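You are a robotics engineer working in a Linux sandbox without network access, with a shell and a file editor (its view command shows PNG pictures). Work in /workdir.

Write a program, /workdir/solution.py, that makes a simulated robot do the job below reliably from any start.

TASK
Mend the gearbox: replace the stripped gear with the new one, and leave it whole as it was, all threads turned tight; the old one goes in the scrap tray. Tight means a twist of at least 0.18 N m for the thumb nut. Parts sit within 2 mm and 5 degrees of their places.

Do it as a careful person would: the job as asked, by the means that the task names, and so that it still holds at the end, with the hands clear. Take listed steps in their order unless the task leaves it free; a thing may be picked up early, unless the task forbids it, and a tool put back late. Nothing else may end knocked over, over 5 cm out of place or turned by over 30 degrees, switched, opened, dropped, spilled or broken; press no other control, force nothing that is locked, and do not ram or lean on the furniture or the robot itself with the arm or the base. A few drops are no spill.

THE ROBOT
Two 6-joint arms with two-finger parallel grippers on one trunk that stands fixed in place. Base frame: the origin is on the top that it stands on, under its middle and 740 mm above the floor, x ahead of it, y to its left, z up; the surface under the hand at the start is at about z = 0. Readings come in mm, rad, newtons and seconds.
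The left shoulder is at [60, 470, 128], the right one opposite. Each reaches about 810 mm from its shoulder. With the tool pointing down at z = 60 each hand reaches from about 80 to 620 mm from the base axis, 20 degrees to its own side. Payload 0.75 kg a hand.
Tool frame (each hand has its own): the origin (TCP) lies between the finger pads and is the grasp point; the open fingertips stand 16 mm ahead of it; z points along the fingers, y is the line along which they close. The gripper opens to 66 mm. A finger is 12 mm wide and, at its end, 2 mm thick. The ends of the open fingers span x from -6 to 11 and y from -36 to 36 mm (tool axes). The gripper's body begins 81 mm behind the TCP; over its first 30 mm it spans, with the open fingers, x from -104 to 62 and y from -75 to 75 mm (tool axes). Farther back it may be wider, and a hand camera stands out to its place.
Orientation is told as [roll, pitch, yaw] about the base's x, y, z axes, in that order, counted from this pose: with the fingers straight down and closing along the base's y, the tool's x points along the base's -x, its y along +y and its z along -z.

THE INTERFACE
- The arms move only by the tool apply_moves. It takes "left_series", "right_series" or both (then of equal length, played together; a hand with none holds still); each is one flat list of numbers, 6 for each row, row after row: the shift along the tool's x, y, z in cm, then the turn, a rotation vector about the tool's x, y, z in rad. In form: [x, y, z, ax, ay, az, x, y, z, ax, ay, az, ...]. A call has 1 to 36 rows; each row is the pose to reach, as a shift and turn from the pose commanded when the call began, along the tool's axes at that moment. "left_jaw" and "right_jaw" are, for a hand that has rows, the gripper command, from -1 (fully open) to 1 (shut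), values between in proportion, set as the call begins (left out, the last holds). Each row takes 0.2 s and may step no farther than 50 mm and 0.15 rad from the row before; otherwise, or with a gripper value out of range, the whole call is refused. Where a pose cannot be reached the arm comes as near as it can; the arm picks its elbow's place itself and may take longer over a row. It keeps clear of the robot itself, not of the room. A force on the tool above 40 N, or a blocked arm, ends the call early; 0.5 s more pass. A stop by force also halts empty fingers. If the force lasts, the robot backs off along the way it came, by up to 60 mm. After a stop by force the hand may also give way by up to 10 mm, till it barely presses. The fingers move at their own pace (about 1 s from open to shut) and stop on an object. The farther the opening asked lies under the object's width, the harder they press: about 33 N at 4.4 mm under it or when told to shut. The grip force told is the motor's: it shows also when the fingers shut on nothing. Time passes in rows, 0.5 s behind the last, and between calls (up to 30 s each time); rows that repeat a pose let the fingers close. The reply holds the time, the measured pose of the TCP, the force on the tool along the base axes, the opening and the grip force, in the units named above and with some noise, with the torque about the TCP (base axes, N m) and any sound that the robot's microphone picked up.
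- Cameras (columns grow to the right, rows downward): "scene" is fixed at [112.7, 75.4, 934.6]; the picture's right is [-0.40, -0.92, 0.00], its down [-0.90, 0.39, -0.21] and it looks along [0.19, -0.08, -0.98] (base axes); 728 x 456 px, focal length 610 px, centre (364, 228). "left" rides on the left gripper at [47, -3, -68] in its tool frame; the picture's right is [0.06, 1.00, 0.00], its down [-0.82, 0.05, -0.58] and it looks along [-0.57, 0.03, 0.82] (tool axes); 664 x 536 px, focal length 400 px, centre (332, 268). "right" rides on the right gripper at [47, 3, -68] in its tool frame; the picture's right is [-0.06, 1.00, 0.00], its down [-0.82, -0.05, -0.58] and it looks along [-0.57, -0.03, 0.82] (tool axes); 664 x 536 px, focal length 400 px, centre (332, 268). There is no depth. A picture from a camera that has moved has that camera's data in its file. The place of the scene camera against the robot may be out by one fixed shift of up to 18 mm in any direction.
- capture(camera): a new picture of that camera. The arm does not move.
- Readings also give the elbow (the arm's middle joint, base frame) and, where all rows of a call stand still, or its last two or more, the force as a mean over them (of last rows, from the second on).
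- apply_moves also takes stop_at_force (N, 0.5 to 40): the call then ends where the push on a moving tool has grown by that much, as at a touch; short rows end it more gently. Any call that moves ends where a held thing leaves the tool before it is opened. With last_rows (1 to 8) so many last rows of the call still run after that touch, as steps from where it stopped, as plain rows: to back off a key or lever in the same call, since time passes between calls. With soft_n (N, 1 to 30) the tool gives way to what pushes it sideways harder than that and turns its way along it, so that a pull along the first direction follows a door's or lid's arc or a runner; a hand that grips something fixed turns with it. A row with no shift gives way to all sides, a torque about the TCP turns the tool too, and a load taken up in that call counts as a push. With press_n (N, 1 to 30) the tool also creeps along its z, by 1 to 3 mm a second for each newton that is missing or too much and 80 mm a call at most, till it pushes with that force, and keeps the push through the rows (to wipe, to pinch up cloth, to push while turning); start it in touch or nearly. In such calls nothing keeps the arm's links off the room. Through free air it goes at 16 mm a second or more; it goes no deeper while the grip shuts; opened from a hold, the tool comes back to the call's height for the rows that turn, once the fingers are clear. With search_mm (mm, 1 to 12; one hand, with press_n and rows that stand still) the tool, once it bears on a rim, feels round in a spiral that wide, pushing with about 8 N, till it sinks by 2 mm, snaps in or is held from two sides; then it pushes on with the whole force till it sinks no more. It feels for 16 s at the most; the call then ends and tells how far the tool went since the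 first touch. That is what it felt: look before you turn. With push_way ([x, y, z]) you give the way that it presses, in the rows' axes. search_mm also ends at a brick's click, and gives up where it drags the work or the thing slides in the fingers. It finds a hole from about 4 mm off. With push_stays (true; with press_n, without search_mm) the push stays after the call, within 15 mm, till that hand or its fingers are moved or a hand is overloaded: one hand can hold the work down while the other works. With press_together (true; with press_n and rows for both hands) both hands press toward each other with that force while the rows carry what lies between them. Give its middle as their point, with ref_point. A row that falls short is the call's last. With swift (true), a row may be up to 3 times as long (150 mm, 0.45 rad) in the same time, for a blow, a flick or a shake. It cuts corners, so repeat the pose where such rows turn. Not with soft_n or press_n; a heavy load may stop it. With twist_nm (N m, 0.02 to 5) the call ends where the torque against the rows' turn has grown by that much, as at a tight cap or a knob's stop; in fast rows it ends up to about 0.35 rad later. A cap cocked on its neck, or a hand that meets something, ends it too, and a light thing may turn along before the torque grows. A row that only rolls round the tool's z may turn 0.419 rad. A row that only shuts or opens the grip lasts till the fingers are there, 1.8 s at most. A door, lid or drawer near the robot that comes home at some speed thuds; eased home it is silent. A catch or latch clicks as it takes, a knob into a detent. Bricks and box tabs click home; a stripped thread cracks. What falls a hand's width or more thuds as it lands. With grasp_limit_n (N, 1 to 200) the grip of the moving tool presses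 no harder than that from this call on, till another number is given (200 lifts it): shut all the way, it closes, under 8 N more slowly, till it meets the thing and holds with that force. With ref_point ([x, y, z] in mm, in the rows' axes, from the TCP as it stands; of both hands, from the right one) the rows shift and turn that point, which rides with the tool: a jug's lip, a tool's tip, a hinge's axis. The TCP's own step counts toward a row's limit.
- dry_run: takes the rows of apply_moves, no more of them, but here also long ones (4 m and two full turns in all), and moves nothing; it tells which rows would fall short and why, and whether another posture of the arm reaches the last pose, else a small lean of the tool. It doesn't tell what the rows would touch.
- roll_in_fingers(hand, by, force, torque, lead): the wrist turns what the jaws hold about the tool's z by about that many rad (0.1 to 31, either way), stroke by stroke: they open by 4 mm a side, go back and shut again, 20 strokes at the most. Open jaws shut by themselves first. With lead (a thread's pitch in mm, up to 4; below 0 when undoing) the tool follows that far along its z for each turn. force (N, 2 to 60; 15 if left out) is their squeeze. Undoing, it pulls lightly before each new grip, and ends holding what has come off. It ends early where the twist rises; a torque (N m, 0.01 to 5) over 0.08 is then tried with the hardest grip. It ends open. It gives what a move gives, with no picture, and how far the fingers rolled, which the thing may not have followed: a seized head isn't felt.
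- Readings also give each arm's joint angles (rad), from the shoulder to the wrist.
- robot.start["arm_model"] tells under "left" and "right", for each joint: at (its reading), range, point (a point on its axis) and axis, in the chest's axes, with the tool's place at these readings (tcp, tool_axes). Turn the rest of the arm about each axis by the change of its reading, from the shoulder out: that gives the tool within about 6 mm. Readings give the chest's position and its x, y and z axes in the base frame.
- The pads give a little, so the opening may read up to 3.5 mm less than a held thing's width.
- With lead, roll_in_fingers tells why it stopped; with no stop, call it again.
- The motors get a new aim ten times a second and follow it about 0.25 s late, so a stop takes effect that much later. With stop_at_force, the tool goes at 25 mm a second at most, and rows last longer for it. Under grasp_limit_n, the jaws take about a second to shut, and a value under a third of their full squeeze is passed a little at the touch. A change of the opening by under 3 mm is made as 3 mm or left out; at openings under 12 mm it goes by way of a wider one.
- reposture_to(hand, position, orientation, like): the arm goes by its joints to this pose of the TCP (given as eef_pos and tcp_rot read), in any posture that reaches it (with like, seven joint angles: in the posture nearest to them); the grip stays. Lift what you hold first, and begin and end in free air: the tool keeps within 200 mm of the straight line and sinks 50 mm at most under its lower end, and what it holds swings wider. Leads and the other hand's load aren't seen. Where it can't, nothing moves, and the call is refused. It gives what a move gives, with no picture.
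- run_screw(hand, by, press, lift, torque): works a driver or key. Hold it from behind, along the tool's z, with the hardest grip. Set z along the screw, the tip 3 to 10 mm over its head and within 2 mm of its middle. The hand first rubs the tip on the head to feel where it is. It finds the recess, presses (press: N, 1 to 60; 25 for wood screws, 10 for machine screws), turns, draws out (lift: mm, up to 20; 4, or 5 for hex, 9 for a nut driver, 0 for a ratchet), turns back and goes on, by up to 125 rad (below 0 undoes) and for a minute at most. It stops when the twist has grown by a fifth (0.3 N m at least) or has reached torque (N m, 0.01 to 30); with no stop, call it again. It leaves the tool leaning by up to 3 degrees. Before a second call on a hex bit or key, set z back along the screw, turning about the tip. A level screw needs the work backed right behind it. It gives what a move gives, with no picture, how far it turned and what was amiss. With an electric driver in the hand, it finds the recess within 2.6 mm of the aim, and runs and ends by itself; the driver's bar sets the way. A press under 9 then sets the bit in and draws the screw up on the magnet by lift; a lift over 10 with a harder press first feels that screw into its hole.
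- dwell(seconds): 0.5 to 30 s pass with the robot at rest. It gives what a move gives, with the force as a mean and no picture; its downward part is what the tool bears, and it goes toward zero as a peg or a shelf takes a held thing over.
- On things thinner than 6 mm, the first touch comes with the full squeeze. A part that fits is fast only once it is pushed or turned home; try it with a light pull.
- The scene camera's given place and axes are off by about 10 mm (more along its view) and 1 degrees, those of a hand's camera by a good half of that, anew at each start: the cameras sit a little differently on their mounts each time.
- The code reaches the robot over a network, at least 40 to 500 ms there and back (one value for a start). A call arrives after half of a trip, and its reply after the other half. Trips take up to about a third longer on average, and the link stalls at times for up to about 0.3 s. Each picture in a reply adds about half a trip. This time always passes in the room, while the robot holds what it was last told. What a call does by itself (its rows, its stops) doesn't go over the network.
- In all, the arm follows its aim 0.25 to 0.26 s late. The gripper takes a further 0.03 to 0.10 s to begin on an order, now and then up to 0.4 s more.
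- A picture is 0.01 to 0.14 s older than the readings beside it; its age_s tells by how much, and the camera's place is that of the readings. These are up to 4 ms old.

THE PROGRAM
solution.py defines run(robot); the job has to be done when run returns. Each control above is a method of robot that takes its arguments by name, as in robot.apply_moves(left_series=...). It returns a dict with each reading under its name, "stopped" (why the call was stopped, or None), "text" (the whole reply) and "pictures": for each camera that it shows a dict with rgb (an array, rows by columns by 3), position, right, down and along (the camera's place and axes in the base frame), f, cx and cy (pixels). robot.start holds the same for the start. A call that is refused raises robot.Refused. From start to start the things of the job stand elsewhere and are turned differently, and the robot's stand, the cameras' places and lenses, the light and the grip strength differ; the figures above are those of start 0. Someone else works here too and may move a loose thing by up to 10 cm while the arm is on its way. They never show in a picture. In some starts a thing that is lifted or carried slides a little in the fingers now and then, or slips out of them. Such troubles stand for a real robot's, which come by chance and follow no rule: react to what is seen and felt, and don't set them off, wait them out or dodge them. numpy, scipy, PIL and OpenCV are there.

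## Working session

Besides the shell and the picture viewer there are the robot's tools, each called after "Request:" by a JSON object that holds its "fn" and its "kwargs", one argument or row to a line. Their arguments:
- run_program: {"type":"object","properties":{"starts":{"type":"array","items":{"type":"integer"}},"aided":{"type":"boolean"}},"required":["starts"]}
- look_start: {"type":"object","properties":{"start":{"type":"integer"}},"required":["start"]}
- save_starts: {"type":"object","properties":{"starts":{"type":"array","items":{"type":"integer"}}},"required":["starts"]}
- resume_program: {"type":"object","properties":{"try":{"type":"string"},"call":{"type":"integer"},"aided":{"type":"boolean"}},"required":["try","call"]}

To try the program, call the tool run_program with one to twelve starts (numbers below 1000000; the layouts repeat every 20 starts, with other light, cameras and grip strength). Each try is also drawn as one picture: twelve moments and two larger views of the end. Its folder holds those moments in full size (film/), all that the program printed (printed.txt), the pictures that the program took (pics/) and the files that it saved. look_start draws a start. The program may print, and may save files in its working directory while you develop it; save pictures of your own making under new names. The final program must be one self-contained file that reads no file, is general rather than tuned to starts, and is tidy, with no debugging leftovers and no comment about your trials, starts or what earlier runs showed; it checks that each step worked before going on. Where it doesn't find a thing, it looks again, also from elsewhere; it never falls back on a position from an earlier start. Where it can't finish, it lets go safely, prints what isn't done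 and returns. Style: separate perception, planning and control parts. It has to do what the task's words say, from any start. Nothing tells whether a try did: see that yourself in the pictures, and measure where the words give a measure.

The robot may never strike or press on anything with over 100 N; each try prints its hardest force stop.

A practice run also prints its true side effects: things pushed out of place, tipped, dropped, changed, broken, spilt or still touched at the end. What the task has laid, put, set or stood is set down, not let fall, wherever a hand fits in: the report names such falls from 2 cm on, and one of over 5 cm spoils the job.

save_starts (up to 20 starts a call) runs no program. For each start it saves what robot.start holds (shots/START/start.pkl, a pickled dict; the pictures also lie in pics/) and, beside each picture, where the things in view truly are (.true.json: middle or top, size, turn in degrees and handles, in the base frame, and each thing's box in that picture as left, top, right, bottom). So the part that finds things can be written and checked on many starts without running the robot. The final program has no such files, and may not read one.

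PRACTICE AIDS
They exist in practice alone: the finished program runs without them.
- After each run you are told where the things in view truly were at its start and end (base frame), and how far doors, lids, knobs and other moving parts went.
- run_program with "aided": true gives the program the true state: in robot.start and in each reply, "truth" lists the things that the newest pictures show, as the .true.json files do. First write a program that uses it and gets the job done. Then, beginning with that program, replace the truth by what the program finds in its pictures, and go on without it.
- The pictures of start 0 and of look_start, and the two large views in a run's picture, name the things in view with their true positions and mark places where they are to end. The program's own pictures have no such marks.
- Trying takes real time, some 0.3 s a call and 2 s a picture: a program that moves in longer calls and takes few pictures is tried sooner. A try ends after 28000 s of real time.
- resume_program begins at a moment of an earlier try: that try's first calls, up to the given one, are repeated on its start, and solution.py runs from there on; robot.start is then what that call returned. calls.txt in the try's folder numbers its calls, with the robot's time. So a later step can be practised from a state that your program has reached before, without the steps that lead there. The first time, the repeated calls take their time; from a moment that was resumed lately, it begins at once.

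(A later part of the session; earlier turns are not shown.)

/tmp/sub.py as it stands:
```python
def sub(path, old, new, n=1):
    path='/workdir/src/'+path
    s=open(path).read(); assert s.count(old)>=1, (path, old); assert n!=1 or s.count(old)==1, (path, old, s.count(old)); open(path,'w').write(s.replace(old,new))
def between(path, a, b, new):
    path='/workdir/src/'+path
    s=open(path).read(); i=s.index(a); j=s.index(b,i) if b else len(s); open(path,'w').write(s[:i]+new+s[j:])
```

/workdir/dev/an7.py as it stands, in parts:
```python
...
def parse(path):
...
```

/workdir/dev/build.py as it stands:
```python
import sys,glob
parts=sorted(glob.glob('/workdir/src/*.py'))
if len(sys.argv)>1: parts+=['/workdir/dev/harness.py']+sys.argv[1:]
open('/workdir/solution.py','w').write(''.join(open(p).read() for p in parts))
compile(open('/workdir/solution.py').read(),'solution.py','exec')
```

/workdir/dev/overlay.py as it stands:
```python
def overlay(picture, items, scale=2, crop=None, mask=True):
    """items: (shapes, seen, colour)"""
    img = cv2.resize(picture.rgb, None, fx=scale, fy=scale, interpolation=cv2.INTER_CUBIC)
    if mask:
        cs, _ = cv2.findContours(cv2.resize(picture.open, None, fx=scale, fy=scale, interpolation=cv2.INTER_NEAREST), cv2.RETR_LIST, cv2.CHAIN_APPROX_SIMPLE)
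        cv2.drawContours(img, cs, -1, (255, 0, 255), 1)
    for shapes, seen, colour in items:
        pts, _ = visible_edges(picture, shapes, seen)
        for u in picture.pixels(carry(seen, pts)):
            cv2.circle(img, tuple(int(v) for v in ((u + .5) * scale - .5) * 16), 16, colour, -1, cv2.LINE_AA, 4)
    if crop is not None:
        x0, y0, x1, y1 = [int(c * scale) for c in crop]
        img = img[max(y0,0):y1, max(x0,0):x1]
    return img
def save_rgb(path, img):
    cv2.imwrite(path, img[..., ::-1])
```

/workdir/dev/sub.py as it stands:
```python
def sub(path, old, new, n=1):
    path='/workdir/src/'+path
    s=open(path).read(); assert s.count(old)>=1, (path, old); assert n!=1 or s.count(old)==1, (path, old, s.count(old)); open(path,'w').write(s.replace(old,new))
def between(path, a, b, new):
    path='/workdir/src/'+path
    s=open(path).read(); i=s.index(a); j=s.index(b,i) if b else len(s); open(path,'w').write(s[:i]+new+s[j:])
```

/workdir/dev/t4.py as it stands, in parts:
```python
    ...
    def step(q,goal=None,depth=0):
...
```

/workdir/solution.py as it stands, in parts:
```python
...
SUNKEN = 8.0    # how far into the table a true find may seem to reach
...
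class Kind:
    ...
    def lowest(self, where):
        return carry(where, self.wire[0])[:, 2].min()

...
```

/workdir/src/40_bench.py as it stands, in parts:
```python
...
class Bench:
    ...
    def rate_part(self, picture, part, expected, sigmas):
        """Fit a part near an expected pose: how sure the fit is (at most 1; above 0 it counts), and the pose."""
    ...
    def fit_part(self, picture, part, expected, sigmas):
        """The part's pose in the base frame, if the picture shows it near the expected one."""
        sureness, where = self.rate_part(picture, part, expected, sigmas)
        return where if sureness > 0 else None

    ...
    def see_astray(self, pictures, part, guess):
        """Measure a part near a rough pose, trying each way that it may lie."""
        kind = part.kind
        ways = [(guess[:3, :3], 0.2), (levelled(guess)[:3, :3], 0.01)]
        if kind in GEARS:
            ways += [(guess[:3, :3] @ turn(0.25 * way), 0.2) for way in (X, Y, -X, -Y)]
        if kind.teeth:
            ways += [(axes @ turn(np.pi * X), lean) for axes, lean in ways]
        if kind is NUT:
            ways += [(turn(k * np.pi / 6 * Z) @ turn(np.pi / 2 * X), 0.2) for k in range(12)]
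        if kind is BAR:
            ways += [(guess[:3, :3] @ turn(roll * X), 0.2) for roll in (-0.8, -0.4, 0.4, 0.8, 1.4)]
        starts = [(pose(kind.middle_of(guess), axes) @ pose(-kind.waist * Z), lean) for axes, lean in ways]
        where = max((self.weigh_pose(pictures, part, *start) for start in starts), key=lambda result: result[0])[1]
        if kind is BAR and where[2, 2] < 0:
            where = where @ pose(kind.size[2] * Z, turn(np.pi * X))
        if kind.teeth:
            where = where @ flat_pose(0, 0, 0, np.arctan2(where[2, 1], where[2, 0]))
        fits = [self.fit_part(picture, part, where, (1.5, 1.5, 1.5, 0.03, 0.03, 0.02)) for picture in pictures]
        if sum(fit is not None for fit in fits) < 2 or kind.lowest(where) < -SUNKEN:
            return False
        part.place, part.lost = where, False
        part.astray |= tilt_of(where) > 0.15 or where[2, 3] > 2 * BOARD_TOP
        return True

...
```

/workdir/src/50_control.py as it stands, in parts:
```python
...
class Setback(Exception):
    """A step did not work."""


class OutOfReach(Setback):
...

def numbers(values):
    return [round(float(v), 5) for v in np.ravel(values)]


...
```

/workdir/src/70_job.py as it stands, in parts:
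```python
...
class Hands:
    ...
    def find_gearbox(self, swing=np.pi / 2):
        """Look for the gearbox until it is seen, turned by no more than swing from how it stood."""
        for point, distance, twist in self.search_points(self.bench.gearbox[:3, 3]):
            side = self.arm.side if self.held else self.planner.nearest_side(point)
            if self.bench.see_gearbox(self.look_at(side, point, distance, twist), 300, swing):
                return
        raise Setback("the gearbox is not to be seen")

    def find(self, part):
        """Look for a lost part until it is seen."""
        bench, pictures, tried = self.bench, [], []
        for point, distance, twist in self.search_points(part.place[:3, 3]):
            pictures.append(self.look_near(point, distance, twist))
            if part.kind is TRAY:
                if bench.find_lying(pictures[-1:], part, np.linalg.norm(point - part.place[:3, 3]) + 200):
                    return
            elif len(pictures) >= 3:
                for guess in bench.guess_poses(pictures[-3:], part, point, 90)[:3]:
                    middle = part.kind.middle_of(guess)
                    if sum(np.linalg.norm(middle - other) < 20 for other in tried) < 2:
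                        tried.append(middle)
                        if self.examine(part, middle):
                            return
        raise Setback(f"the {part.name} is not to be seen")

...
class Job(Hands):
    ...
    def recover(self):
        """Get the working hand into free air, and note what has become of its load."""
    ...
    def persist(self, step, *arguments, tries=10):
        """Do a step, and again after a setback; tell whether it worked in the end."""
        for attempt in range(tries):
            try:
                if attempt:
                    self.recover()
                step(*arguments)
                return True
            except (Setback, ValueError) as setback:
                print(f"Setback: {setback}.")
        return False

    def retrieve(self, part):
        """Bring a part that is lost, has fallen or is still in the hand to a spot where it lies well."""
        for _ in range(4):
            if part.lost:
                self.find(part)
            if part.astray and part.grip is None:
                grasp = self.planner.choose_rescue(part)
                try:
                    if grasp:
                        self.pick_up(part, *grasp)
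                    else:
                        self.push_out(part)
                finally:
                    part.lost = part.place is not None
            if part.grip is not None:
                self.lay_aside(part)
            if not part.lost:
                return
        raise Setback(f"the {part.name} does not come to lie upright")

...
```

```bash
cd /workdir; cat > /tmp/e.py <<'E'
exec(open('/workdir/dev/sub.py').read())
sub('40_bench.py','''        fits = [self.fit_part(picture, part, where, (1.5, 1.5, 1.5, 0.03, 0.03, 0.02)) for picture in pictures]
        if sum(fit is not None for fit in fits) < 2 or kind.lowest(where) < -SUNKEN:
''','''        *_, second, best = sorted(self.rate_part(picture, part, where, (1.5, 1.5, 1.5, 0.03, 0.03, 0.02))[0]
                                  for picture in pictures)
        if second <= 0 or best + second < 0.4 or kind.lowest(where) < -SUNKEN:
''')
sub('50_control.py','''    """A step did not work."""
''','''    """A step did not work."""
    tries = 1       # how many of the step's tries this uses up
''')
sub('50_control.py','''def numbers(values):''','''class NotSeen(Setback):
    """A search of the whole bench was in vain."""
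    tries = 4


def numbers(values):''')
sub('70_job.py','raise Setback("the gearbox is not to be seen")','raise NotSeen("the gearbox is not to be seen")')
sub('70_job.py','raise Setback(f"the {part.name} is not to be seen")','raise NotSeen(f"the {part.name} is not to be seen")')
between('70_job.py','        for attempt in range(tries):\n            try:\n                if attempt:','    def retrieve(','''        used = 0
        while used < tries:
            try:
                if used:
                    self.recover()
                step(*arguments)
                return True
            except (Setback, ValueError) as setback:
                print(f"Setback: {setback}.")
                used += getattr(setback, "tries", 1)
        return False

''')
E
python3 /tmp/e.py; python3 dev/build.py; awk 'length>120{print FILENAME": "FNR}' solution.py; python3 - <<'E'
import ast,re,collections
s=open('/workdir/solution.py').read(); t=ast.parse(s)
names=collections.Counter(re.findall(r'[A-Za-z_]\w*',s))
defs=set()
for n in ast.walk(t):
    if isinstance(n,(ast.FunctionDef,ast.ClassDef)): defs.add(n.name)
    if isinstance(n,ast.Name) and isinstance(n.ctx,ast.Store): defs.add(n.id)
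    if isinstance(n,ast.Attribute) and isinstance(n.ctx,ast.Store): defs.add(n.attr)
    if isinstance(n,ast.alias): defs.add(n.asname or n.name)
    if isinstance(n,ast.arg): defs.add(n.arg)
print('used once:',[d for d in defs if names[d]<2 and not d.startswith('__')])
print(re.findall(r'open\(|pickle|truth|/workdir|import os',s), len(s.split('\n')))
E
sed -n '/def retrieve/,/def take_out/p' src/70_job.py; sed -n '/def choose_push/,/def choose_meeting/p' src/60_plan.py
```

```text
used once: []
[] 2264
    def retrieve(self, part):
        """Bring a part that is lost, has fallen or is still in the hand to a spot where it lies well."""
        for _ in range(4):
            if part.lost:
                self.find(part)
            if part.astray and part.grip is None:
                grasp = self.planner.choose_rescue(part)
                try:
                    if grasp:
                        self.pick_up(part, *grasp)
                    else:
                        self.push_out(part)
                finally:
                    part.lost = part.place is not None
            if part.grip is not None:
                self.lay_aside(part)
            if not part.lost:
                return
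        raise Setback(f"the {part.name} does not come to lie upright")

    def fetch(self, part, tool_at_goal=None):
        """Get a part into the hand that can take it to its goal, by way of a spot that both reach if need be."""
        for detour in self.planner.DETOURS:
            try:
                side, grip, next_side = self.planner.choose_grasp(part, tool_at_goal, detour)
            except Setback:
                part.astray = not part.seated
                raise
            self.pick_up(part, side, grip)
            if not next_side:
                return
            self.lay_aside(part, next_side)
        raise Setback(f"the {part.name} cannot be passed on")

    def take_out(self, part):
    def choose_push(self, part):
        """The hand to push a part with, its pose with the fingertips behind the part, and the shift toward more room.

        The bar is pushed at one end, along its length and to one side.
        """
        kind, where, options = part.kind, self.bench.pose_of(part), []
        points, solids = carry(where, kind.wire[0]), self.bench.solids(part, kind.lowest(where))
        ways = (product([turn(angle * Z) @ X for angle in ANY_TURN], [0]) if kind.teeth
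                else product((where[:3, 0], -where[:3, 0]), (-0.35, 0.35)))
        for way, swerve in ways:
            shift = turn(swerve * Z) @ way * (1, 1, 0) * (50 if kind.teeth else 100)
            room = sum(min(25, *(solid.gaps(points + share * shift).min() for solid in solids)) for share in (0.2, 0.7))
            behind = pose(kind.middle_of(where) - kind.size[0] * way - 16 * unit(shift) - kind.waist * Z)
            fingertips = replace(part, kind=replace(NUT, width=0), seated=False, place=behind)
            for side, (grip, cost) in product(SIDES, self.grips(fingertips)):
                effort, tool = self.tool_at_part(side, fingertips, grip)
                effort += max(self.crowding(shifted(tool, share * shift), fingertips, grip) for share in (0.5, 1))
                if effort < self.TOO_HARD:
                    options.append((cost + effort - 2 * room, side, tool, shift))
        if not options:
            raise Setback(f"the {part.name} lies where no hand gets at it")
        return min(options, key=lambda option: option[0])[1:]

    def choose_meeting(self, side, part):
```

```bash
cd /workdir; ls; md5sum solution.py; wc -l solution.py; cp solution.py /tmp/sol_before.py; python3 dev/build.py; md5sum solution.py; cmp solution.py /tmp/sol_before.py && echo same
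```

```text
dev
pics
runs
shots
solution.py
src
start0
5253bf7b41d05b664dd86d3ce42f9c2e  solution.py
2263 solution.py
5253bf7b41d05b664dd86d3ce42f9c2e  solution.py
same
```

Request:
{"fn": "run_program", "kwargs": {
  "starts": [612,613,614,615,616,617,618,619,620,621,622,623]
}}

```text
start 612: the program ran to its end; ended at 1359 s after 805 calls; force stops 0; side effects: none; picture: runs/056_start612/film.png
truly, at the start (base frame, mm): gearbox housing middle [324.0, 47.0, 58.0], turned -84.0 degrees; new gear middle [313.0, 368.0, 20.0], turned -75.0 degrees; blue gear middle [307.0, 55.0, 65.0], turned -84.0 degrees; red gear middle [311.0, 16.0, 73.0], turned -84.0 degrees; bridge bar middle [307.0, 55.0, 89.0], turned -84.0 degrees; thumb nut middle [297.0, 149.0, 100.0], turned -84.0 degrees; thumb nut middle [317.0, -38.0, 100.0], turned -84.0 degrees; stripped gear middle [303.0, 94.0, 57.0], turned -84.0 degrees; scrap top [384.0, -170.0, 14.0], turned -87.0 degrees; repair board middle [371.0, 97.0, 9.0], turned -87.0 degrees; scrap tray middle [384.0, -170.0, 23.0], turned -87.0 degrees; gearbox leaflet middle [639.0, 118.0, 133.0], turned -90.0 degrees; duster middle [425.0, -421.0, 16.0], its own corners [[347.0, -471.0, 1.0], [319.0, -394.0, 10.0], [513.0, -411.0, 1.0], [427.0, -510.0, 4.0]], 30% lying open
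truly, at the end (base frame, mm): gearbox housing middle [324.0, 47.0, 58.0], turned -84.0 degrees; new gear middle [303.0, 94.0, 57.0], turned -130.0 degrees; blue gear middle [307.0, 56.0, 65.0], turned -87.0 degrees; red gear middle [311.0, 17.0, 73.0], turned -87.0 degrees; bridge bar middle [307.0, 56.0, 89.0], turned -84.0 degrees; thumb nut middle [297.0, 149.0, 100.0], turned 141.0 degrees; thumb nut middle [317.0, -38.0, 100.0], turned -126.0 degrees; stripped gear middle [386.0, -169.0, 24.0], turned -98.0 degrees; scrap top [384.0, -170.0, 14.0], turned -87.0 degrees; duster middle [425.0, -421.0, 16.0], its own corners [[347.0, -471.0, 1.0], [319.0, -394.0, 10.0], [513.0, -411.0, 1.0], [427.0, -510.0, 4.0]], 30% lying open; scrap tray middle [384.0, -170.0, 23.0], turned -87.0 degrees; orange club t-shirt middle [400.0, 613.0, 39.0], its own corners (two of the hem, then the upper outer ends) [[404.0, 694.0, 6.0], [423.0, 618.0, 5.0], [301.0, 597.0, 5.0], [473.0, 674.0, 7.0]], the middle of its top edge [347.0, 521.0, 6.0], 17% lying open; laundry tub middle [390.0, 622.0, 45.0], turned -180.0 degrees; repair board middle [372.0, 98.0, 9.0], turned -87.0 degrees
Setback: the part slipped out of the fingers.
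Setback: the part slipped out of the fingers.
The left nut is tight: it took 0.28 N m.
The right nut is tight: it took 0.30 N m.

start 613: the program ran to its end; ended at 1904 s after 909 calls; force stops 0; side effects: none; picture: runs/056_start613/film.png
truly, at the start (base frame, mm): gearbox housing middle [303.0, 25.0, 58.0], turned -91.0 degrees; new gear middle [284.0, 361.0, 20.0], turned 14.0 degrees; blue gear middle [286.0, 35.0, 65.0], turned -91.0 degrees; red gear middle [286.0, -4.0, 73.0], turned -91.0 degrees; bridge bar middle [286.0, 35.0, 89.0], turned -91.0 degrees; thumb nut middle [287.0, 129.0, 100.0], turned -91.0 degrees; thumb nut middle [285.0, -59.0, 100.0], turned -91.0 degrees; stripped gear middle [287.0, 74.0, 57.0], turned -91.0 degrees; scrap top [331.0, -174.0, 14.0], turned -87.0 degrees; repair board middle [316.0, 94.0, 9.0], turned -87.0 degrees; scrap tray middle [331.0, -174.0, 23.0], turned -87.0 degrees; gearbox leaflet middle [606.0, 87.0, 133.0], turned -93.0 degrees; duster middle [375.0, -421.0, 16.0], its own corners [[297.0, -471.0, 1.0], [269.0, -394.0, 10.0], [463.0, -411.0, 1.0], [377.0, -510.0, 4.0]], 30% lying open
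truly, at the end (base frame, mm): gearbox housing middle [302.0, 25.0, 58.0], turned -90.0 degrees; new gear middle [286.0, 74.0, 57.0], turned -53.0 degrees; blue gear middle [286.0, 35.0, 65.0], turned -93.0 degrees; red gear middle [285.0, -4.0, 73.0], turned -93.0 degrees; bridge bar middle [285.0, 35.0, 89.0], turned -91.0 degrees; thumb nut middle [287.0, 129.0, 100.0], turned 123.0 degrees; thumb nut middle [285.0, -59.0, 100.0], turned 167.0 degrees; stripped gear middle [332.0, -174.0, 24.0], turned -125.0 degrees; scrap top [331.0, -174.0, 14.0], turned -87.0 degrees; duster middle [375.0, -421.0, 16.0], its own corners [[297.0, -471.0, 1.0], [269.0, -394.0, 10.0], [463.0, -411.0, 1.0], [377.0, -510.0, 4.0]], 30% lying open; scrap tray middle [331.0, -174.0, 23.0], turned -87.0 degrees; laundry tub middle [340.0, 622.0, 45.0], turned -180.0 degrees; repair board middle [316.0, 93.0, 9.0], turned -87.0 degrees
Setback: the part slipped out of the fingers.
Setback: the part slipped out of the fingers.
The left nut is tight: it took 0.28 N m.
Setback: the part slipped out of the fingers.
Setback: the right nut is not where it was.
The right nut is tight: it took 0.28 N m.

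start 614: the program ran to its end; ended at 1305 s after 797 calls; force stops 0; side effects: none; picture: runs/056_start614/film.png
truly, at the start (base frame, mm): gearbox housing middle [334.0, 0.0, 58.0], turned -77.0 degrees; new gear middle [348.0, 266.0, 20.0], turned 136.0 degrees; blue gear middle [316.0, 6.0, 65.0], turned -77.0 degrees; red gear middle [325.0, -32.0, 73.0], turned -77.0 degrees; bridge bar middle [316.0, 6.0, 89.0], turned -77.0 degrees; thumb nut middle [295.0, 98.0, 100.0], turned -77.0 degrees; thumb nut middle [337.0, -86.0, 100.0], turned -77.0 degrees; stripped gear middle [307.0, 44.0, 57.0], turned -77.0 degrees; scrap top [373.0, -234.0, 14.0], turned -89.0 degrees; scrap tray middle [373.0, -234.0, 23.0], turned -89.0 degrees; repair board middle [368.0, 34.0, 9.0], turned -89.0 degrees; gearbox leaflet middle [643.0, 41.0, 133.0], turned -85.0 degrees; duster middle [424.0, -521.0, 16.0], its own corners [[346.0, -571.0, 1.0], [319.0, -495.0, 10.0], [513.0, -511.0, 1.0], [427.0, -610.0, 4.0]], 30% lying open
truly, at the end (base frame, mm): gearbox housing middle [334.0, 0.0, 58.0], turned -77.0 degrees; new gear middle [307.0, 45.0, 57.0], turned 82.0 degrees; blue gear middle [316.0, 6.0, 65.0], turned -80.0 degrees; red gear middle [325.0, -32.0, 73.0], turned -80.0 degrees; bridge bar middle [316.0, 7.0, 89.0], turned -77.0 degrees; thumb nut middle [295.0, 98.0, 100.0], turned -171.0 degrees; thumb nut middle [337.0, -85.0, 100.0], turned -86.0 degrees; stripped gear middle [377.0, -233.0, 24.0], turned -116.0 degrees; scrap top [373.0, -234.0, 14.0], turned -89.0 degrees; orange club t-shirt middle [400.0, 513.0, 39.0], its own corners (two of the hem, then the upper outer ends) [[405.0, 594.0, 6.0], [423.0,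 518.0, 5.0], [302.0, 497.0, 5.0], [473.0, 574.0, 7.0]], the middle of its top edge [348.0, 421.0, 6.0], 17% lying open; scrap tray middle [373.0, -234.0, 23.0], turned -89.0 degrees; laundry tub middle [390.0, 522.0, 45.0], turned 180.0 degrees; duster middle [424.0, -521.0, 16.0], its own corners [[346.0, -571.0, 1.0], [319.0, -495.0, 10.0], [513.0, -511.0, 1.0], [427.0, -610.0, 4.0]], 30% lying open; repair board middle [368.0, 34.0, 9.0], turned -89.0 degrees
The left nut is tight: it took 0.27 N m.
The right nut is tight: it took 0.30 N m.

start 615: the program ran to its end; ended at 1396 s after 870 calls; force stops 0; side effects: none; picture: runs/056_start615/film.png
truly, at the start (base frame, mm): gearbox housing middle [395.0, -9.0, 58.0], turned -117.0 degrees; new gear middle [336.0, 261.0, 20.0], turned 65.0 degrees; blue gear middle [385.0, 8.0, 65.0], turned -117.0 degrees; red gear middle [367.0, -27.0, 73.0], turned -117.0 degrees; bridge bar middle [385.0, 8.0, 89.0], turned -117.0 degrees; thumb nut middle [427.0, 92.0, 100.0], turned -117.0 degrees; thumb nut middle [342.0, -76.0, 100.0], turned -117.0 degrees; stripped gear middle [402.0, 42.0, 57.0], turned -117.0 degrees; scrap top [369.0, -223.0, 14.0], turned -89.0 degrees; scrap tray middle [369.0, -223.0, 23.0], turned -89.0 degrees; repair board middle [365.0, 45.0, 9.0], turned -89.0 degrees; duster middle [424.0, -471.0, 16.0], its own corners [[346.0, -521.0, 1.0], [319.0, -445.0, 10.0], [513.0, -461.0, 1.0], [427.0, -560.0, 4.0]], 30% lying open; gearbox leaflet middle [655.0, 61.0, 133.0], turned -87.0 degrees
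truly, at the end (base frame, mm): gearbox housing middle [395.0, -9.0, 58.0], turned -117.0 degrees; new gear middle [402.0, 42.0, 57.0], turned 38.0 degrees; blue gear middle [385.0, 7.0, 65.0], turned -119.0 degrees; red gear middle [367.0, -27.0, 73.0], turned -120.0 degrees; bridge bar middle [385.0, 7.0, 89.0], turned -117.0 degrees; thumb nut middle [427.0, 91.0, 100.0], turned -16.0 degrees; thumb nut middle [343.0, -77.0, 100.0], turned 135.0 degrees; stripped gear middle [371.0, -222.0, 24.0], turned -93.0 degrees; scrap top [369.0, -223.0, 14.0], turned -89.0 degrees; scrap tray middle [369.0, -223.0, 23.0], turned -89.0 degrees; duster middle [424.0, -471.0, 16.0], its own corners [[346.0, -521.0, 1.0], [319.0, -445.0, 10.0], [513.0, -461.0, 1.0], [427.0, -560.0, 4.0]], 30% lying open; orange club t-shirt middle [400.0, 563.0, 39.0], its own corners (two of the hem, then the upper outer ends) [[405.0, 644.0, 6.0], [423.0, 568.0, 5.0], [302.0, 547.0, 5.0], [473.0, 624.0, 7.0]], the middle of its top edge [348.0, 471.0, 6.0], 17% lying open; laundry tub middle [390.0, 572.0, 45.0], turned 180.0 degrees; repair board middle [366.0, 45.0, 9.0], turned -89.0 degrees
Setback: the new gear is not where it was.
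The left nut is tight: it took 0.29 N m.
The right nut is tight: it took 0.29 N m.

start 616: the program ran to its end; ended at 1273 s after 759 calls; force stops 0; side effects: none; picture: runs/056_start616/film.png
truly, at the start (base frame, mm): gearbox housing middle [380.0, 24.0, 58.0], turned -80.0 degrees; new gear middle [339.0, 280.0, 20.0], turned 79.0 degrees; blue gear middle [362.0, 31.0, 65.0], turned -80.0 degrees; red gear middle [369.0, -7.0, 73.0], turned -80.0 degrees; bridge bar middle [362.0, 31.0, 89.0], turned -80.0 degrees; thumb nut middle [346.0, 124.0, 100.0], turned -80.0 degrees; thumb nut middle [379.0, -61.0, 100.0], turned -80.0 degrees; stripped gear middle [356.0, 70.0, 57.0], turned -80.0 degrees; scrap top [384.0, -208.0, 14.0], turned -88.0 degrees; scrap tray middle [384.0, -208.0, 23.0], turned -88.0 degrees; repair board middle [375.0, 60.0, 9.0], turned -88.0 degrees; gearbox leaflet middle [643.0, 36.0, 133.0], turned -91.0 degrees; duster middle [425.0, -471.0, 16.0], its own corners [[347.0, -521.0, 1.0], [319.0, -444.0, 10.0], [513.0, -461.0, 1.0], [427.0, -560.0, 4.0]], 30% lying open
truly, at the end (base frame, mm): gearbox housing middle [381.0, 24.0, 58.0], turned -80.0 degrees; new gear middle [356.0, 69.0, 57.0], turned -1.0 degrees; blue gear middle [363.0, 31.0, 65.0], turned -61.0 degrees; red gear middle [370.0, -7.0, 73.0], turned -83.0 degrees; bridge bar middle [363.0, 31.0, 89.0], turned -80.0 degrees; thumb nut middle [346.0, 124.0, 100.0], turned -175.0 degrees; thumb nut middle [379.0, -61.0, 100.0], turned -90.0 degrees; stripped gear middle [385.0, -207.0, 24.0], turned -115.0 degrees; scrap top [385.0, -208.0, 14.0], turned -88.0 degrees; duster middle [425.0, -471.0, 16.0], its own corners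 [[347.0, -521.0, 1.0], [319.0, -444.0, 10.0], [513.0, -461.0, 1.0], [427.0, -560.0, 4.0]], 30% lying open; scrap tray middle [385.0, -208.0, 23.0], turned -88.0 degrees; orange club t-shirt middle [400.0, 563.0, 39.0], its own corners (two of the hem, then the upper outer ends) [[404.0, 644.0, 6.0], [423.0, 568.0, 5.0], [301.0, 547.0, 5.0], [473.0, 624.0, 7.0]], the middle of its top edge [347.0, 471.0, 6.0], 17% lying open; laundry tub middle [390.0, 572.0, 45.0], turned -180.0 degrees; repair board middle [375.0, 60.0, 9.0], turned -88.0 degrees
Setback: the new gear has been moved.
The left nut is tight: it took 0.30 N m.
The right nut is tight: it took 0.31 N m.

start 617: the program ran to its end; ended at 1266 s after 700 calls; force stops 0; side effects: none; picture: runs/056_start617/film.png
truly, at the start (base frame, mm): gearbox housing middle [351.0, 30.0, 58.0], turned -108.0 degrees; new gear middle [225.0, 221.0, 20.0], turned 151.0 degrees; blue gear middle [338.0, 45.0, 65.0], turned -108.0 degrees; red gear middle [326.0, 8.0, 73.0], turned -108.0 degrees; bridge bar middle [338.0, 45.0, 89.0], turned -108.0 degrees; thumb nut middle [367.0, 134.0, 100.0], turned -108.0 degrees; thumb nut middle [309.0, -44.0, 100.0], turned -108.0 degrees; stripped gear middle [350.0, 82.0, 57.0], turned -108.0 degrees; scrap top [377.0, -195.0, 14.0], turned -87.0 degrees; scrap tray middle [377.0, -195.0, 23.0], turned -87.0 degrees; repair board middle [361.0, 73.0, 9.0], turned -87.0 degrees; gearbox leaflet middle [651.0, 5.0, 133.0], turned -85.0 degrees; duster middle [425.0, -471.0, 16.0], its own corners [[347.0, -521.0, 1.0], [319.0, -444.0, 10.0], [513.0, -461.0, 1.0], [427.0, -560.0, 4.0]], 30% lying open
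truly, at the end (base frame, mm): gearbox housing middle [351.0, 31.0, 58.0], turned -108.0 degrees; new gear middle [350.0, 82.0, 57.0], turned 87.0 degrees; blue gear middle [338.0, 45.0, 65.0], turned -111.0 degrees; red gear middle [326.0, 8.0, 73.0], turned -111.0 degrees; bridge bar middle [338.0, 45.0, 89.0], turned -108.0 degrees; thumb nut middle [367.0, 135.0, 100.0], turned 103.0 degrees; thumb nut middle [309.0, -44.0, 100.0], turned -105.0 degrees; stripped gear middle [377.0, -193.0, 24.0], turned -83.0 degrees; scrap top [377.0, -195.0, 14.0], turned -87.0 degrees; duster middle [425.0, -471.0, 16.0], its own corners [[347.0, -521.0, 1.0], [319.0, -444.0, 10.0], [513.0, -461.0, 1.0], [427.0, -560.0, 4.0]], 30% lying open; orange club t-shirt middle [400.0, 563.0, 39.0], its own corners (two of the hem, then the upper outer ends) [[404.0, 644.0, 6.0], [423.0, 568.0, 5.0], [301.0, 547.0, 5.0], [473.0, 624.0, 7.0]], the middle of its top edge [347.0, 471.0, 6.0], 17% lying open; scrap tray middle [377.0, -195.0, 23.0], turned -87.0 degrees; laundry tub middle [390.0, 572.0, 45.0], turned -180.0 degrees; repair board middle [361.0, 73.0, 9.0], turned -87.0 degrees
The left nut is tight: it took 0.29 N m.
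The right nut is tight: it took 0.28 N m.

start 618: the program ran to its end; ended at 79 s after 45 calls; force stops 0; side effects: none; picture: runs/056_start618/film.png
truly, at the start (base frame, mm): gearbox housing middle [320.0, -91.0, 58.0], turned -99.0 degrees; new gear middle [255.0, 206.0, 23.0], turned -28.0 degrees; blue gear middle [305.0, -78.0, 65.0], turned -99.0 degrees; red gear middle [299.0, -117.0, 73.0], turned -99.0 degrees; bridge bar middle [305.0, -78.0, 89.0], turned -99.0 degrees; thumb nut middle [320.0, 15.0, 100.0], turned -99.0 degrees; thumb nut middle [291.0, -171.0, 100.0], turned -99.0 degrees; stripped gear middle [312.0, -40.0, 57.0], turned -99.0 degrees; scrap top [332.0, -291.0, 14.0], turned -89.0 degrees; repair board middle [328.0, -23.0, 9.0], turned -89.0 degrees; scrap tray middle [332.0, -291.0, 23.0], turned -89.0 degrees; gearbox leaflet middle [602.0, -86.0, 133.0], turned -92.0 degrees; duster middle [375.0, -571.0, 16.0], its own corners [[297.0, -621.0, 1.0], [269.0, -544.0, 10.0], [463.0, -561.0, 1.0], [377.0, -660.0, 4.0]], 30% lying open
truly, at the end (base frame, mm): gearbox housing middle [320.0, -91.0, 58.0], turned -99.0 degrees; new gear middle [255.0, 206.0, 23.0], turned -28.0 degrees; blue gear middle [305.0, -78.0, 65.0], turned -99.0 degrees; red gear middle [299.0, -117.0, 73.0], turned -99.0 degrees; bridge bar middle [305.0, -78.0, 89.0], turned -99.0 degrees; thumb nut middle [320.0, 15.0, 100.0], turned -99.0 degrees; thumb nut middle [291.0, -171.0, 100.0], turned -99.0 degrees; stripped gear middle [312.0, -40.0, 57.0], turned -99.0 degrees; scrap top [332.0, -291.0, 14.0], turned -89.0 degrees; scrap tray middle [332.0, -291.0, 23.0], turned -89.0 degrees; duster middle [375.0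, -571.0, 16.0], its own corners [[297.0, -621.0, 1.0], [269.0, -544.0, 10.0], [463.0, -561.0, 1.0], [377.0, -660.0, 4.0]], 30% lying open; repair board middle [328.0, -23.0, 9.0], turned -89.0 degrees
Setback: the left arm was stopped: stopped in row 17 (left hand): the arm was blocked; the commanded pose is now the measured one.
Setback: the left arm fell short of its goal.
Setback: the left arm fell short of its goal.
Setback: the left arm fell short of its goal.
Setback: the left arm was stopped: stopped in row 18 (left hand): the arm was blocked; the commanded pose is now the measured one.
Setback: the left arm fell short of its goal.
Setback: the left arm fell short of its goal.
Setback: the left arm fell short of its goal.
Setback: the left arm fell short of its goal.
Setback: the left arm fell short of its goal.
Not done: look the bench over; take the left nut off; take the right nut off; take the bar off; take the red gear off; take the blue gear off; put the stripped gear in the scrap tray; fit the new gear; fit the blue gear; fit the red gear; fit the bar; fit the left nut; fit the right nut; check the work.
Setback: the left arm fell short of its goal.
Setback: the left arm fell short of its goal.
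Setback: the left arm fell short of its goal.
Setback: the left arm fell short of its goal.
Setback: the left arm was stopped: stopped in row 19 (left hand): the arm was blocked; the commanded pose is now the measured one.

start 619: the program ran to its end; ended at 1321 s after 735 calls; force stops 0; side effects: none; picture: runs/056_start619/film.png
truly, at the start (base frame, mm): gearbox housing middle [379.0, 74.0, 58.0], turned -91.0 degrees; new gear middle [304.0, 260.0, 27.0], turned -88.0 degrees; blue gear middle [363.0, 84.0, 65.0], turned -91.0 degrees; red gear middle [362.0, 45.0, 73.0], turned -91.0 degrees; bridge bar middle [363.0, 84.0, 89.0], turned -91.0 degrees; thumb nut middle [366.0, 178.0, 100.0], turned -91.0 degrees; thumb nut middle [361.0, -10.0, 100.0], turned -91.0 degrees; stripped gear middle [364.0, 123.0, 57.0], turned -91.0 degrees; scrap top [380.0, -196.0, 14.0], turned -88.0 degrees; scrap tray middle [380.0, -196.0, 23.0], turned -88.0 degrees; repair board middle [371.0, 72.0, 9.0], turned -88.0 degrees; gearbox leaflet middle [646.0, 90.0, 133.0], turned -89.0 degrees; duster middle [424.0, -421.0, 16.0], its own corners [[346.0, -471.0, 1.0], [319.0, -395.0, 10.0], [513.0, -411.0, 1.0], [427.0, -510.0, 4.0]], 30% lying open
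truly, at the end (base frame, mm): gearbox housing middle [379.0, 74.0, 57.0], turned -91.0 degrees; new gear middle [364.0, 123.0, 57.0], turned -135.0 degrees; blue gear middle [363.0, 84.0, 65.0], turned -94.0 degrees; red gear middle [362.0, 45.0, 73.0], turned -94.0 degrees; bridge bar middle [363.0, 84.0, 89.0], turned -92.0 degrees; thumb nut middle [365.0, 178.0, 100.0], turned 173.0 degrees; thumb nut middle [361.0, -10.0, 100.0], turned -133.0 degrees; stripped gear middle [381.0, -194.0, 24.0], turned -92.0 degrees; scrap top [381.0, -196.0, 14.0], turned -88.0 degrees; duster middle [424.0, -421.0, 16.0], its own corners [[346.0, -471.0, 1.0], [319.0, -395.0, 10.0], [513.0, -411.0, 1.0], [427.0, -510.0, 4.0]], 30% lying open; scrap tray middle [381.0, -196.0, 23.0], turned -88.0 degrees; orange club t-shirt middle [400.0, 613.0, 39.0], its own corners (two of the hem, then the upper outer ends) [[405.0, 694.0, 6.0], [423.0, 618.0, 5.0], [302.0, 597.0, 5.0], [473.0, 674.0, 7.0]], the middle of its top edge [348.0, 521.0, 6.0], 17% lying open; laundry tub middle [390.0, 622.0, 45.0], turned 180.0 degrees; repair board middle [371.0, 72.0, 9.0], turned -88.0 degrees
The left nut is tight: it took 0.28 N m.
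The right nut is tight: it took 0.30 N m.

start 620: the program ran to its end; ended at 1405 s after 740 calls; force stops 0; side effects: none; picture: runs/056_start620/film.png
truly, at the start (base frame, mm): gearbox housing middle [326.0, 35.0, 58.0], turned -100.0 degrees; new gear middle [167.0, 261.0, 16.0], turned -119.0 degrees; blue gear middle [312.0, 48.0, 65.0], turned -100.0 degrees; red gear middle [305.0, 10.0, 73.0], turned -100.0 degrees; bridge bar middle [312.0, 48.0, 89.0], turned -100.0 degrees; thumb nut middle [328.0, 141.0, 100.0], turned -100.0 degrees; thumb nut middle [296.0, -45.0, 100.0], turned -100.0 degrees; stripped gear middle [318.0, 87.0, 57.0], turned -100.0 degrees; scrap top [324.0, -167.0, 14.0], turned -90.0 degrees; repair board middle [325.0, 101.0, 9.0], turned -90.0 degrees; scrap tray middle [324.0, -167.0, 23.0], turned -90.0 degrees; gearbox leaflet middle [581.0, 71.0, 133.0], turned -89.0 degrees; duster middle [375.0, -421.0, 16.0], its own corners [[297.0, -471.0, 1.0], [269.0, -394.0, 10.0], [463.0, -411.0, 1.0], [377.0, -510.0, 4.0]], 30% lying open
truly, at the end (base frame, mm): gearbox housing middle [326.0, 35.0, 58.0], turned -100.0 degrees; new gear middle [318.0, 87.0, 57.0], turned -130.0 degrees; blue gear middle [311.0, 48.0, 65.0], turned -81.0 degrees; red gear middle [305.0, 10.0, 73.0], turned -80.0 degrees; bridge bar middle [311.0, 49.0, 89.0], turned -100.0 degrees; thumb nut middle [327.0, 141.0, 100.0], turned 151.0 degrees; thumb nut middle [295.0, -45.0, 100.0], turned -130.0 degrees; stripped gear middle [324.0, -167.0, 24.0], turned -115.0 degrees; scrap top [324.0, -167.0, 14.0], turned -90.0 degrees; duster middle [375.0, -421.0, 16.0], its own corners [[297.0, -471.0, 1.0], [269.0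, -394.0, 10.0], [463.0, -411.0, 1.0], [377.0, -510.0, 4.0]], 30% lying open; scrap tray middle [324.0, -167.0, 23.0], turned -90.0 degrees; orange club t-shirt middle [350.0, 613.0, 39.0], its own corners (two of the hem, then the upper outer ends) [[354.0, 694.0, 6.0], [373.0, 618.0, 5.0], [251.0, 597.0, 5.0], [423.0, 674.0, 7.0]], the middle of its top edge [297.0, 521.0, 6.0], 17% lying open; laundry tub middle [340.0, 622.0, 45.0], turned -180.0 degrees; repair board middle [325.0, 101.0, 9.0], turned -90.0 degrees
The left nut is tight: it took 0.29 N m.
The right nut is tight: it took 0.31 N m.

start 621: the program ran to its end; ended at 1194 s after 702 calls; force stops 0; side effects: none; picture: runs/056_start621/film.png
truly, at the start (base frame, mm): gearbox housing middle [319.0, 55.0, 58.0], turned -81.0 degrees; new gear middle [339.0, 263.0, 20.0], turned -61.0 degrees; blue gear middle [301.0, 63.0, 65.0], turned -81.0 degrees; red gear middle [307.0, 24.0, 73.0], turned -81.0 degrees; bridge bar middle [301.0, 63.0, 89.0], turned -81.0 degrees; thumb nut middle [285.0, 155.0, 100.0], turned -81.0 degrees; thumb nut middle [316.0, -30.0, 100.0], turned -81.0 degrees; stripped gear middle [294.0, 101.0, 57.0], turned -81.0 degrees; scrap top [368.0, -200.0, 14.0], turned -88.0 degrees; scrap tray middle [368.0, -200.0, 23.0], turned -88.0 degrees; repair board middle [360.0, 68.0, 9.0], turned -88.0 degrees; gearbox leaflet middle [647.0, 22.0, 133.0], turned -83.0 degrees; duster middle [425.0, -471.0, 16.0], its own corners [[347.0, -521.0, 1.0], [319.0, -444.0, 10.0], [513.0, -461.0, 1.0], [427.0, -560.0, 4.0]], 30% lying open
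truly, at the end (base frame, mm): gearbox housing middle [319.0, 55.0, 58.0], turned -81.0 degrees; new gear middle [294.0, 101.0, 57.0], turned -122.0 degrees; blue gear middle [301.0, 62.0, 65.0], turned -83.0 degrees; red gear middle [307.0, 24.0, 73.0], turned -84.0 degrees; bridge bar middle [301.0, 62.0, 89.0], turned -80.0 degrees; thumb nut middle [285.0, 155.0, 100.0], turned -172.0 degrees; thumb nut middle [316.0, -30.0, 100.0], turned -88.0 degrees; stripped gear middle [367.0, -200.0, 24.0], turned -116.0 degrees; scrap top [368.0, -200.0, 14.0], turned -88.0 degrees; duster middle [425.0, -471.0, 16.0], its own corners [[347.0, -521.0, 1.0], [319.0, -444.0, 10.0], [513.0, -461.0, 1.0], [427.0, -560.0, 4.0]], 30% lying open; scrap tray middle [368.0, -200.0, 23.0], turned -88.0 degrees; orange club t-shirt middle [400.0, 563.0, 39.0], its own corners (two of the hem, then the upper outer ends) [[404.0, 644.0, 6.0], [423.0, 568.0, 5.0], [301.0, 547.0, 5.0], [473.0, 624.0, 7.0]], the middle of its top edge [347.0, 471.0, 6.0], 17% lying open; laundry tub middle [390.0, 572.0, 45.0], turned -180.0 degrees; repair board middle [360.0, 68.0, 9.0], turned -88.0 degrees
The left nut is tight: it took 0.27 N m.
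The right nut is tight: it took 0.30 N m.

start 622: the program ran to its end; ended at 1248 s after 757 calls; force stops 0; side effects: none; picture: runs/056_start622/film.png
truly, at the start (base frame, mm): gearbox housing middle [324.0, 82.0, 58.0], turned -96.0 degrees; new gear middle [309.0, 336.0, 20.0], turned 76.0 degrees; blue gear middle [309.0, 94.0, 65.0], turned -96.0 degrees; red gear middle [305.0, 55.0, 73.0], turned -96.0 degrees; bridge bar middle [309.0, 94.0, 89.0], turned -96.0 degrees; thumb nut middle [319.0, 187.0, 100.0], turned -96.0 degrees; thumb nut middle [299.0, 0.0, 100.0], turned -96.0 degrees; stripped gear middle [313.0, 132.0, 57.0], turned -96.0 degrees; scrap top [325.0, -168.0, 14.0], turned -90.0 degrees; scrap tray middle [325.0, -168.0, 23.0], turned -90.0 degrees; repair board middle [325.0, 100.0, 9.0], turned -90.0 degrees; gearbox leaflet middle [589.0, 150.0, 133.0], turned -89.0 degrees; duster middle [375.0, -421.0, 16.0], its own corners [[297.0, -471.0, 1.0], [269.0, -394.0, 10.0], [463.0, -411.0, 1.0], [377.0, -510.0, 4.0]], 30% lying open
truly, at the end (base frame, mm): gearbox housing middle [324.0, 82.0, 58.0], turned -96.0 degrees; new gear middle [313.0, 132.0, 57.0], turned 2.0 degrees; blue gear middle [309.0, 94.0, 65.0], turned -99.0 degrees; red gear middle [304.0, 55.0, 73.0], turned -99.0 degrees; bridge bar middle [309.0, 94.0, 89.0], turned -96.0 degrees; thumb nut middle [319.0, 187.0, 100.0], turned -175.0 degrees; thumb nut middle [299.0, 0.0, 100.0], turned -124.0 degrees; stripped gear middle [326.0, -169.0, 24.0], turned -115.0 degrees; scrap top [325.0, -168.0, 14.0], turned -90.0 degrees; duster middle [375.0, -421.0, 16.0], its own corners [[297.0, -471.0, 1.0], [269.0, -394.0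, 10.0], [463.0, -411.0, 1.0], [377.0, -510.0, 4.0]], 30% lying open; scrap tray middle [325.0, -168.0, 23.0], turned -90.0 degrees; orange club t-shirt middle [350.0, 613.0, 39.0], its own corners (two of the hem, then the upper outer ends) [[354.0, 694.0, 6.0], [373.0, 618.0, 5.0], [251.0, 597.0, 5.0], [423.0, 674.0, 7.0]], the middle of its top edge [297.0, 521.0, 6.0], 17% lying open; laundry tub middle [340.0, 622.0, 45.0], turned -180.0 degrees; repair board middle [325.0, 100.0, 9.0], turned -90.0 degrees; gearbox leaflet middle [589.0, 150.0, 133.0], turned -89.0 degrees
The left nut is tight: it took 0.28 N m.
The right nut is tight: it took 0.27 N m.

start 623: the program ran to its end; ended at 1263 s after 746 calls; force stops 0; side effects: none; picture: runs/056_start623/film.png
truly, at the start (base frame, mm): gearbox housing middle [342.0, 50.0, 58.0], turned -95.0 degrees; new gear middle [215.0, 221.0, 16.0], turned 95.0 degrees; blue gear middle [326.0, 61.0, 65.0], turned -95.0 degrees; red gear middle [323.0, 22.0, 73.0], turned -95.0 degrees; bridge bar middle [326.0, 61.0, 89.0], turned -95.0 degrees; thumb nut middle [334.0, 155.0, 100.0], turned -95.0 degrees; thumb nut middle [319.0, -33.0, 100.0], turned -95.0 degrees; stripped gear middle [329.0, 100.0, 57.0], turned -95.0 degrees; scrap top [375.0, -218.0, 14.0], turned -90.0 degrees; scrap tray middle [375.0, -218.0, 23.0], turned -90.0 degrees; repair board middle [375.0, 50.0, 9.0], turned -90.0 degrees; gearbox leaflet middle [658.0, 15.0, 133.0], turned -87.0 degrees; duster middle [425.0, -471.0, 16.0], its own corners [[347.0, -521.0, 1.0], [319.0, -444.0, 10.0], [513.0, -461.0, 1.0], [427.0, -560.0, 4.0]], 30% lying open
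truly, at the end (base frame, mm): gearbox housing middle [342.0, 50.0, 58.0], turned -94.0 degrees; new gear middle [329.0, 100.0, 57.0], turned 68.0 degrees; blue gear middle [326.0, 61.0, 65.0], turned -97.0 degrees; red gear middle [323.0, 22.0, 73.0], turned -88.0 degrees; bridge bar middle [327.0, 60.0, 89.0], turned -94.0 degrees; thumb nut middle [334.0, 155.0, 100.0], turned 166.0 degrees; thumb nut middle [319.0, -33.0, 100.0], turned 158.0 degrees; stripped gear middle [377.0, -218.0, 24.0], turned -93.0 degrees; scrap top [375.0, -218.0, 14.0], turned -90.0 degrees; duster middle [425.0, -471.0, 16.0], its own corners [[347.0, -521.0, 1.0], [319.0, -444.0, 10.0], [513.0, -461.0, 1.0], [427.0, -560.0, 4.0]], 30% lying open; scrap tray middle [375.0, -218.0, 23.0], turned -90.0 degrees; orange club t-shirt middle [400.0, 563.0, 39.0], its own corners (two of the hem, then the upper outer ends) [[404.0, 644.0, 6.0], [423.0, 568.0, 5.0], [301.0, 547.0, 5.0], [473.0, 624.0, 7.0]], the middle of its top edge [347.0, 471.0, 6.0], 17% lying open; laundry tub middle [390.0, 572.0, 45.0], turned -180.0 degrees; repair board middle [375.0, 50.0, 9.0], turned -90.0 degrees
The left nut is tight: it took 0.31 N m.
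The right nut is tight: it took 0.27 N m.
```

```bash
cd /workdir; cat runs/056_start618/calls.txt | cut -c1-260 | head -60; ls runs/056_start618 runs/056_start618/pics runs/056_start618/film
```

```text
1 2.1 s reposture_to
2 6.7 s apply_moves
3 7.9 s apply_moves
4 9.1 s reposture_to
5 13.7 s apply_moves
6 15.0 s apply_moves
7 18.1 s reposture_to
8 22.5 s apply_moves
9 23.7 s apply_moves
10 26.8 s reposture_to
11 31.2 s apply_moves
12 32.5 s apply_moves
13 35.5 s reposture_to
14 40.3 s apply_moves
15 41.6 s apply_moves
16 42.7 s reposture_to
17 43.9 s apply_moves
18 45.1 s apply_moves
19 46.3 s reposture_to
20 47.3 s apply_moves
21 48.5 s apply_moves
22 49.6 s reposture_to
23 50.7 s apply_moves
24 51.9 s apply_moves
25 53.0 s reposture_to
26 54.0 s apply_moves
27 55.3 s apply_moves
28 56.4 s reposture_to
29 57.5 s apply_moves
30 58.8 s apply_moves
31 59.9 s reposture_to
32 60.9 s apply_moves
33 62.2 s apply_moves
34 63.3 s reposture_to
35 64.5 s apply_moves
36 65.5 s apply_moves
37 66.7 s apply_moves
38 67.8 s reposture_to
39 69.0 s apply_moves
40 70.0 s apply_moves
41 71.1 s reposture_to
42 72.2 s apply_moves
43 73.4 s apply_moves
44 74.5 s reposture_to
45 79.4 s apply_moves
runs/056_start618:
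calls.txt
film
film.png
pics
printed.txt
solution.py

runs/056_start618/film:
00_0s.png
01_7s.png
02_14s.png
03_23s.png
04_31s.png
05_40s.png
06_52s.png
07_58s.png
08_63s.png
09_69s.png
10_74s.png
11_79s.png

runs/056_start618/pics:
000_left.json
000_left.png
000_right.json
000_right.png
000_scene.json
000_scene.png
```

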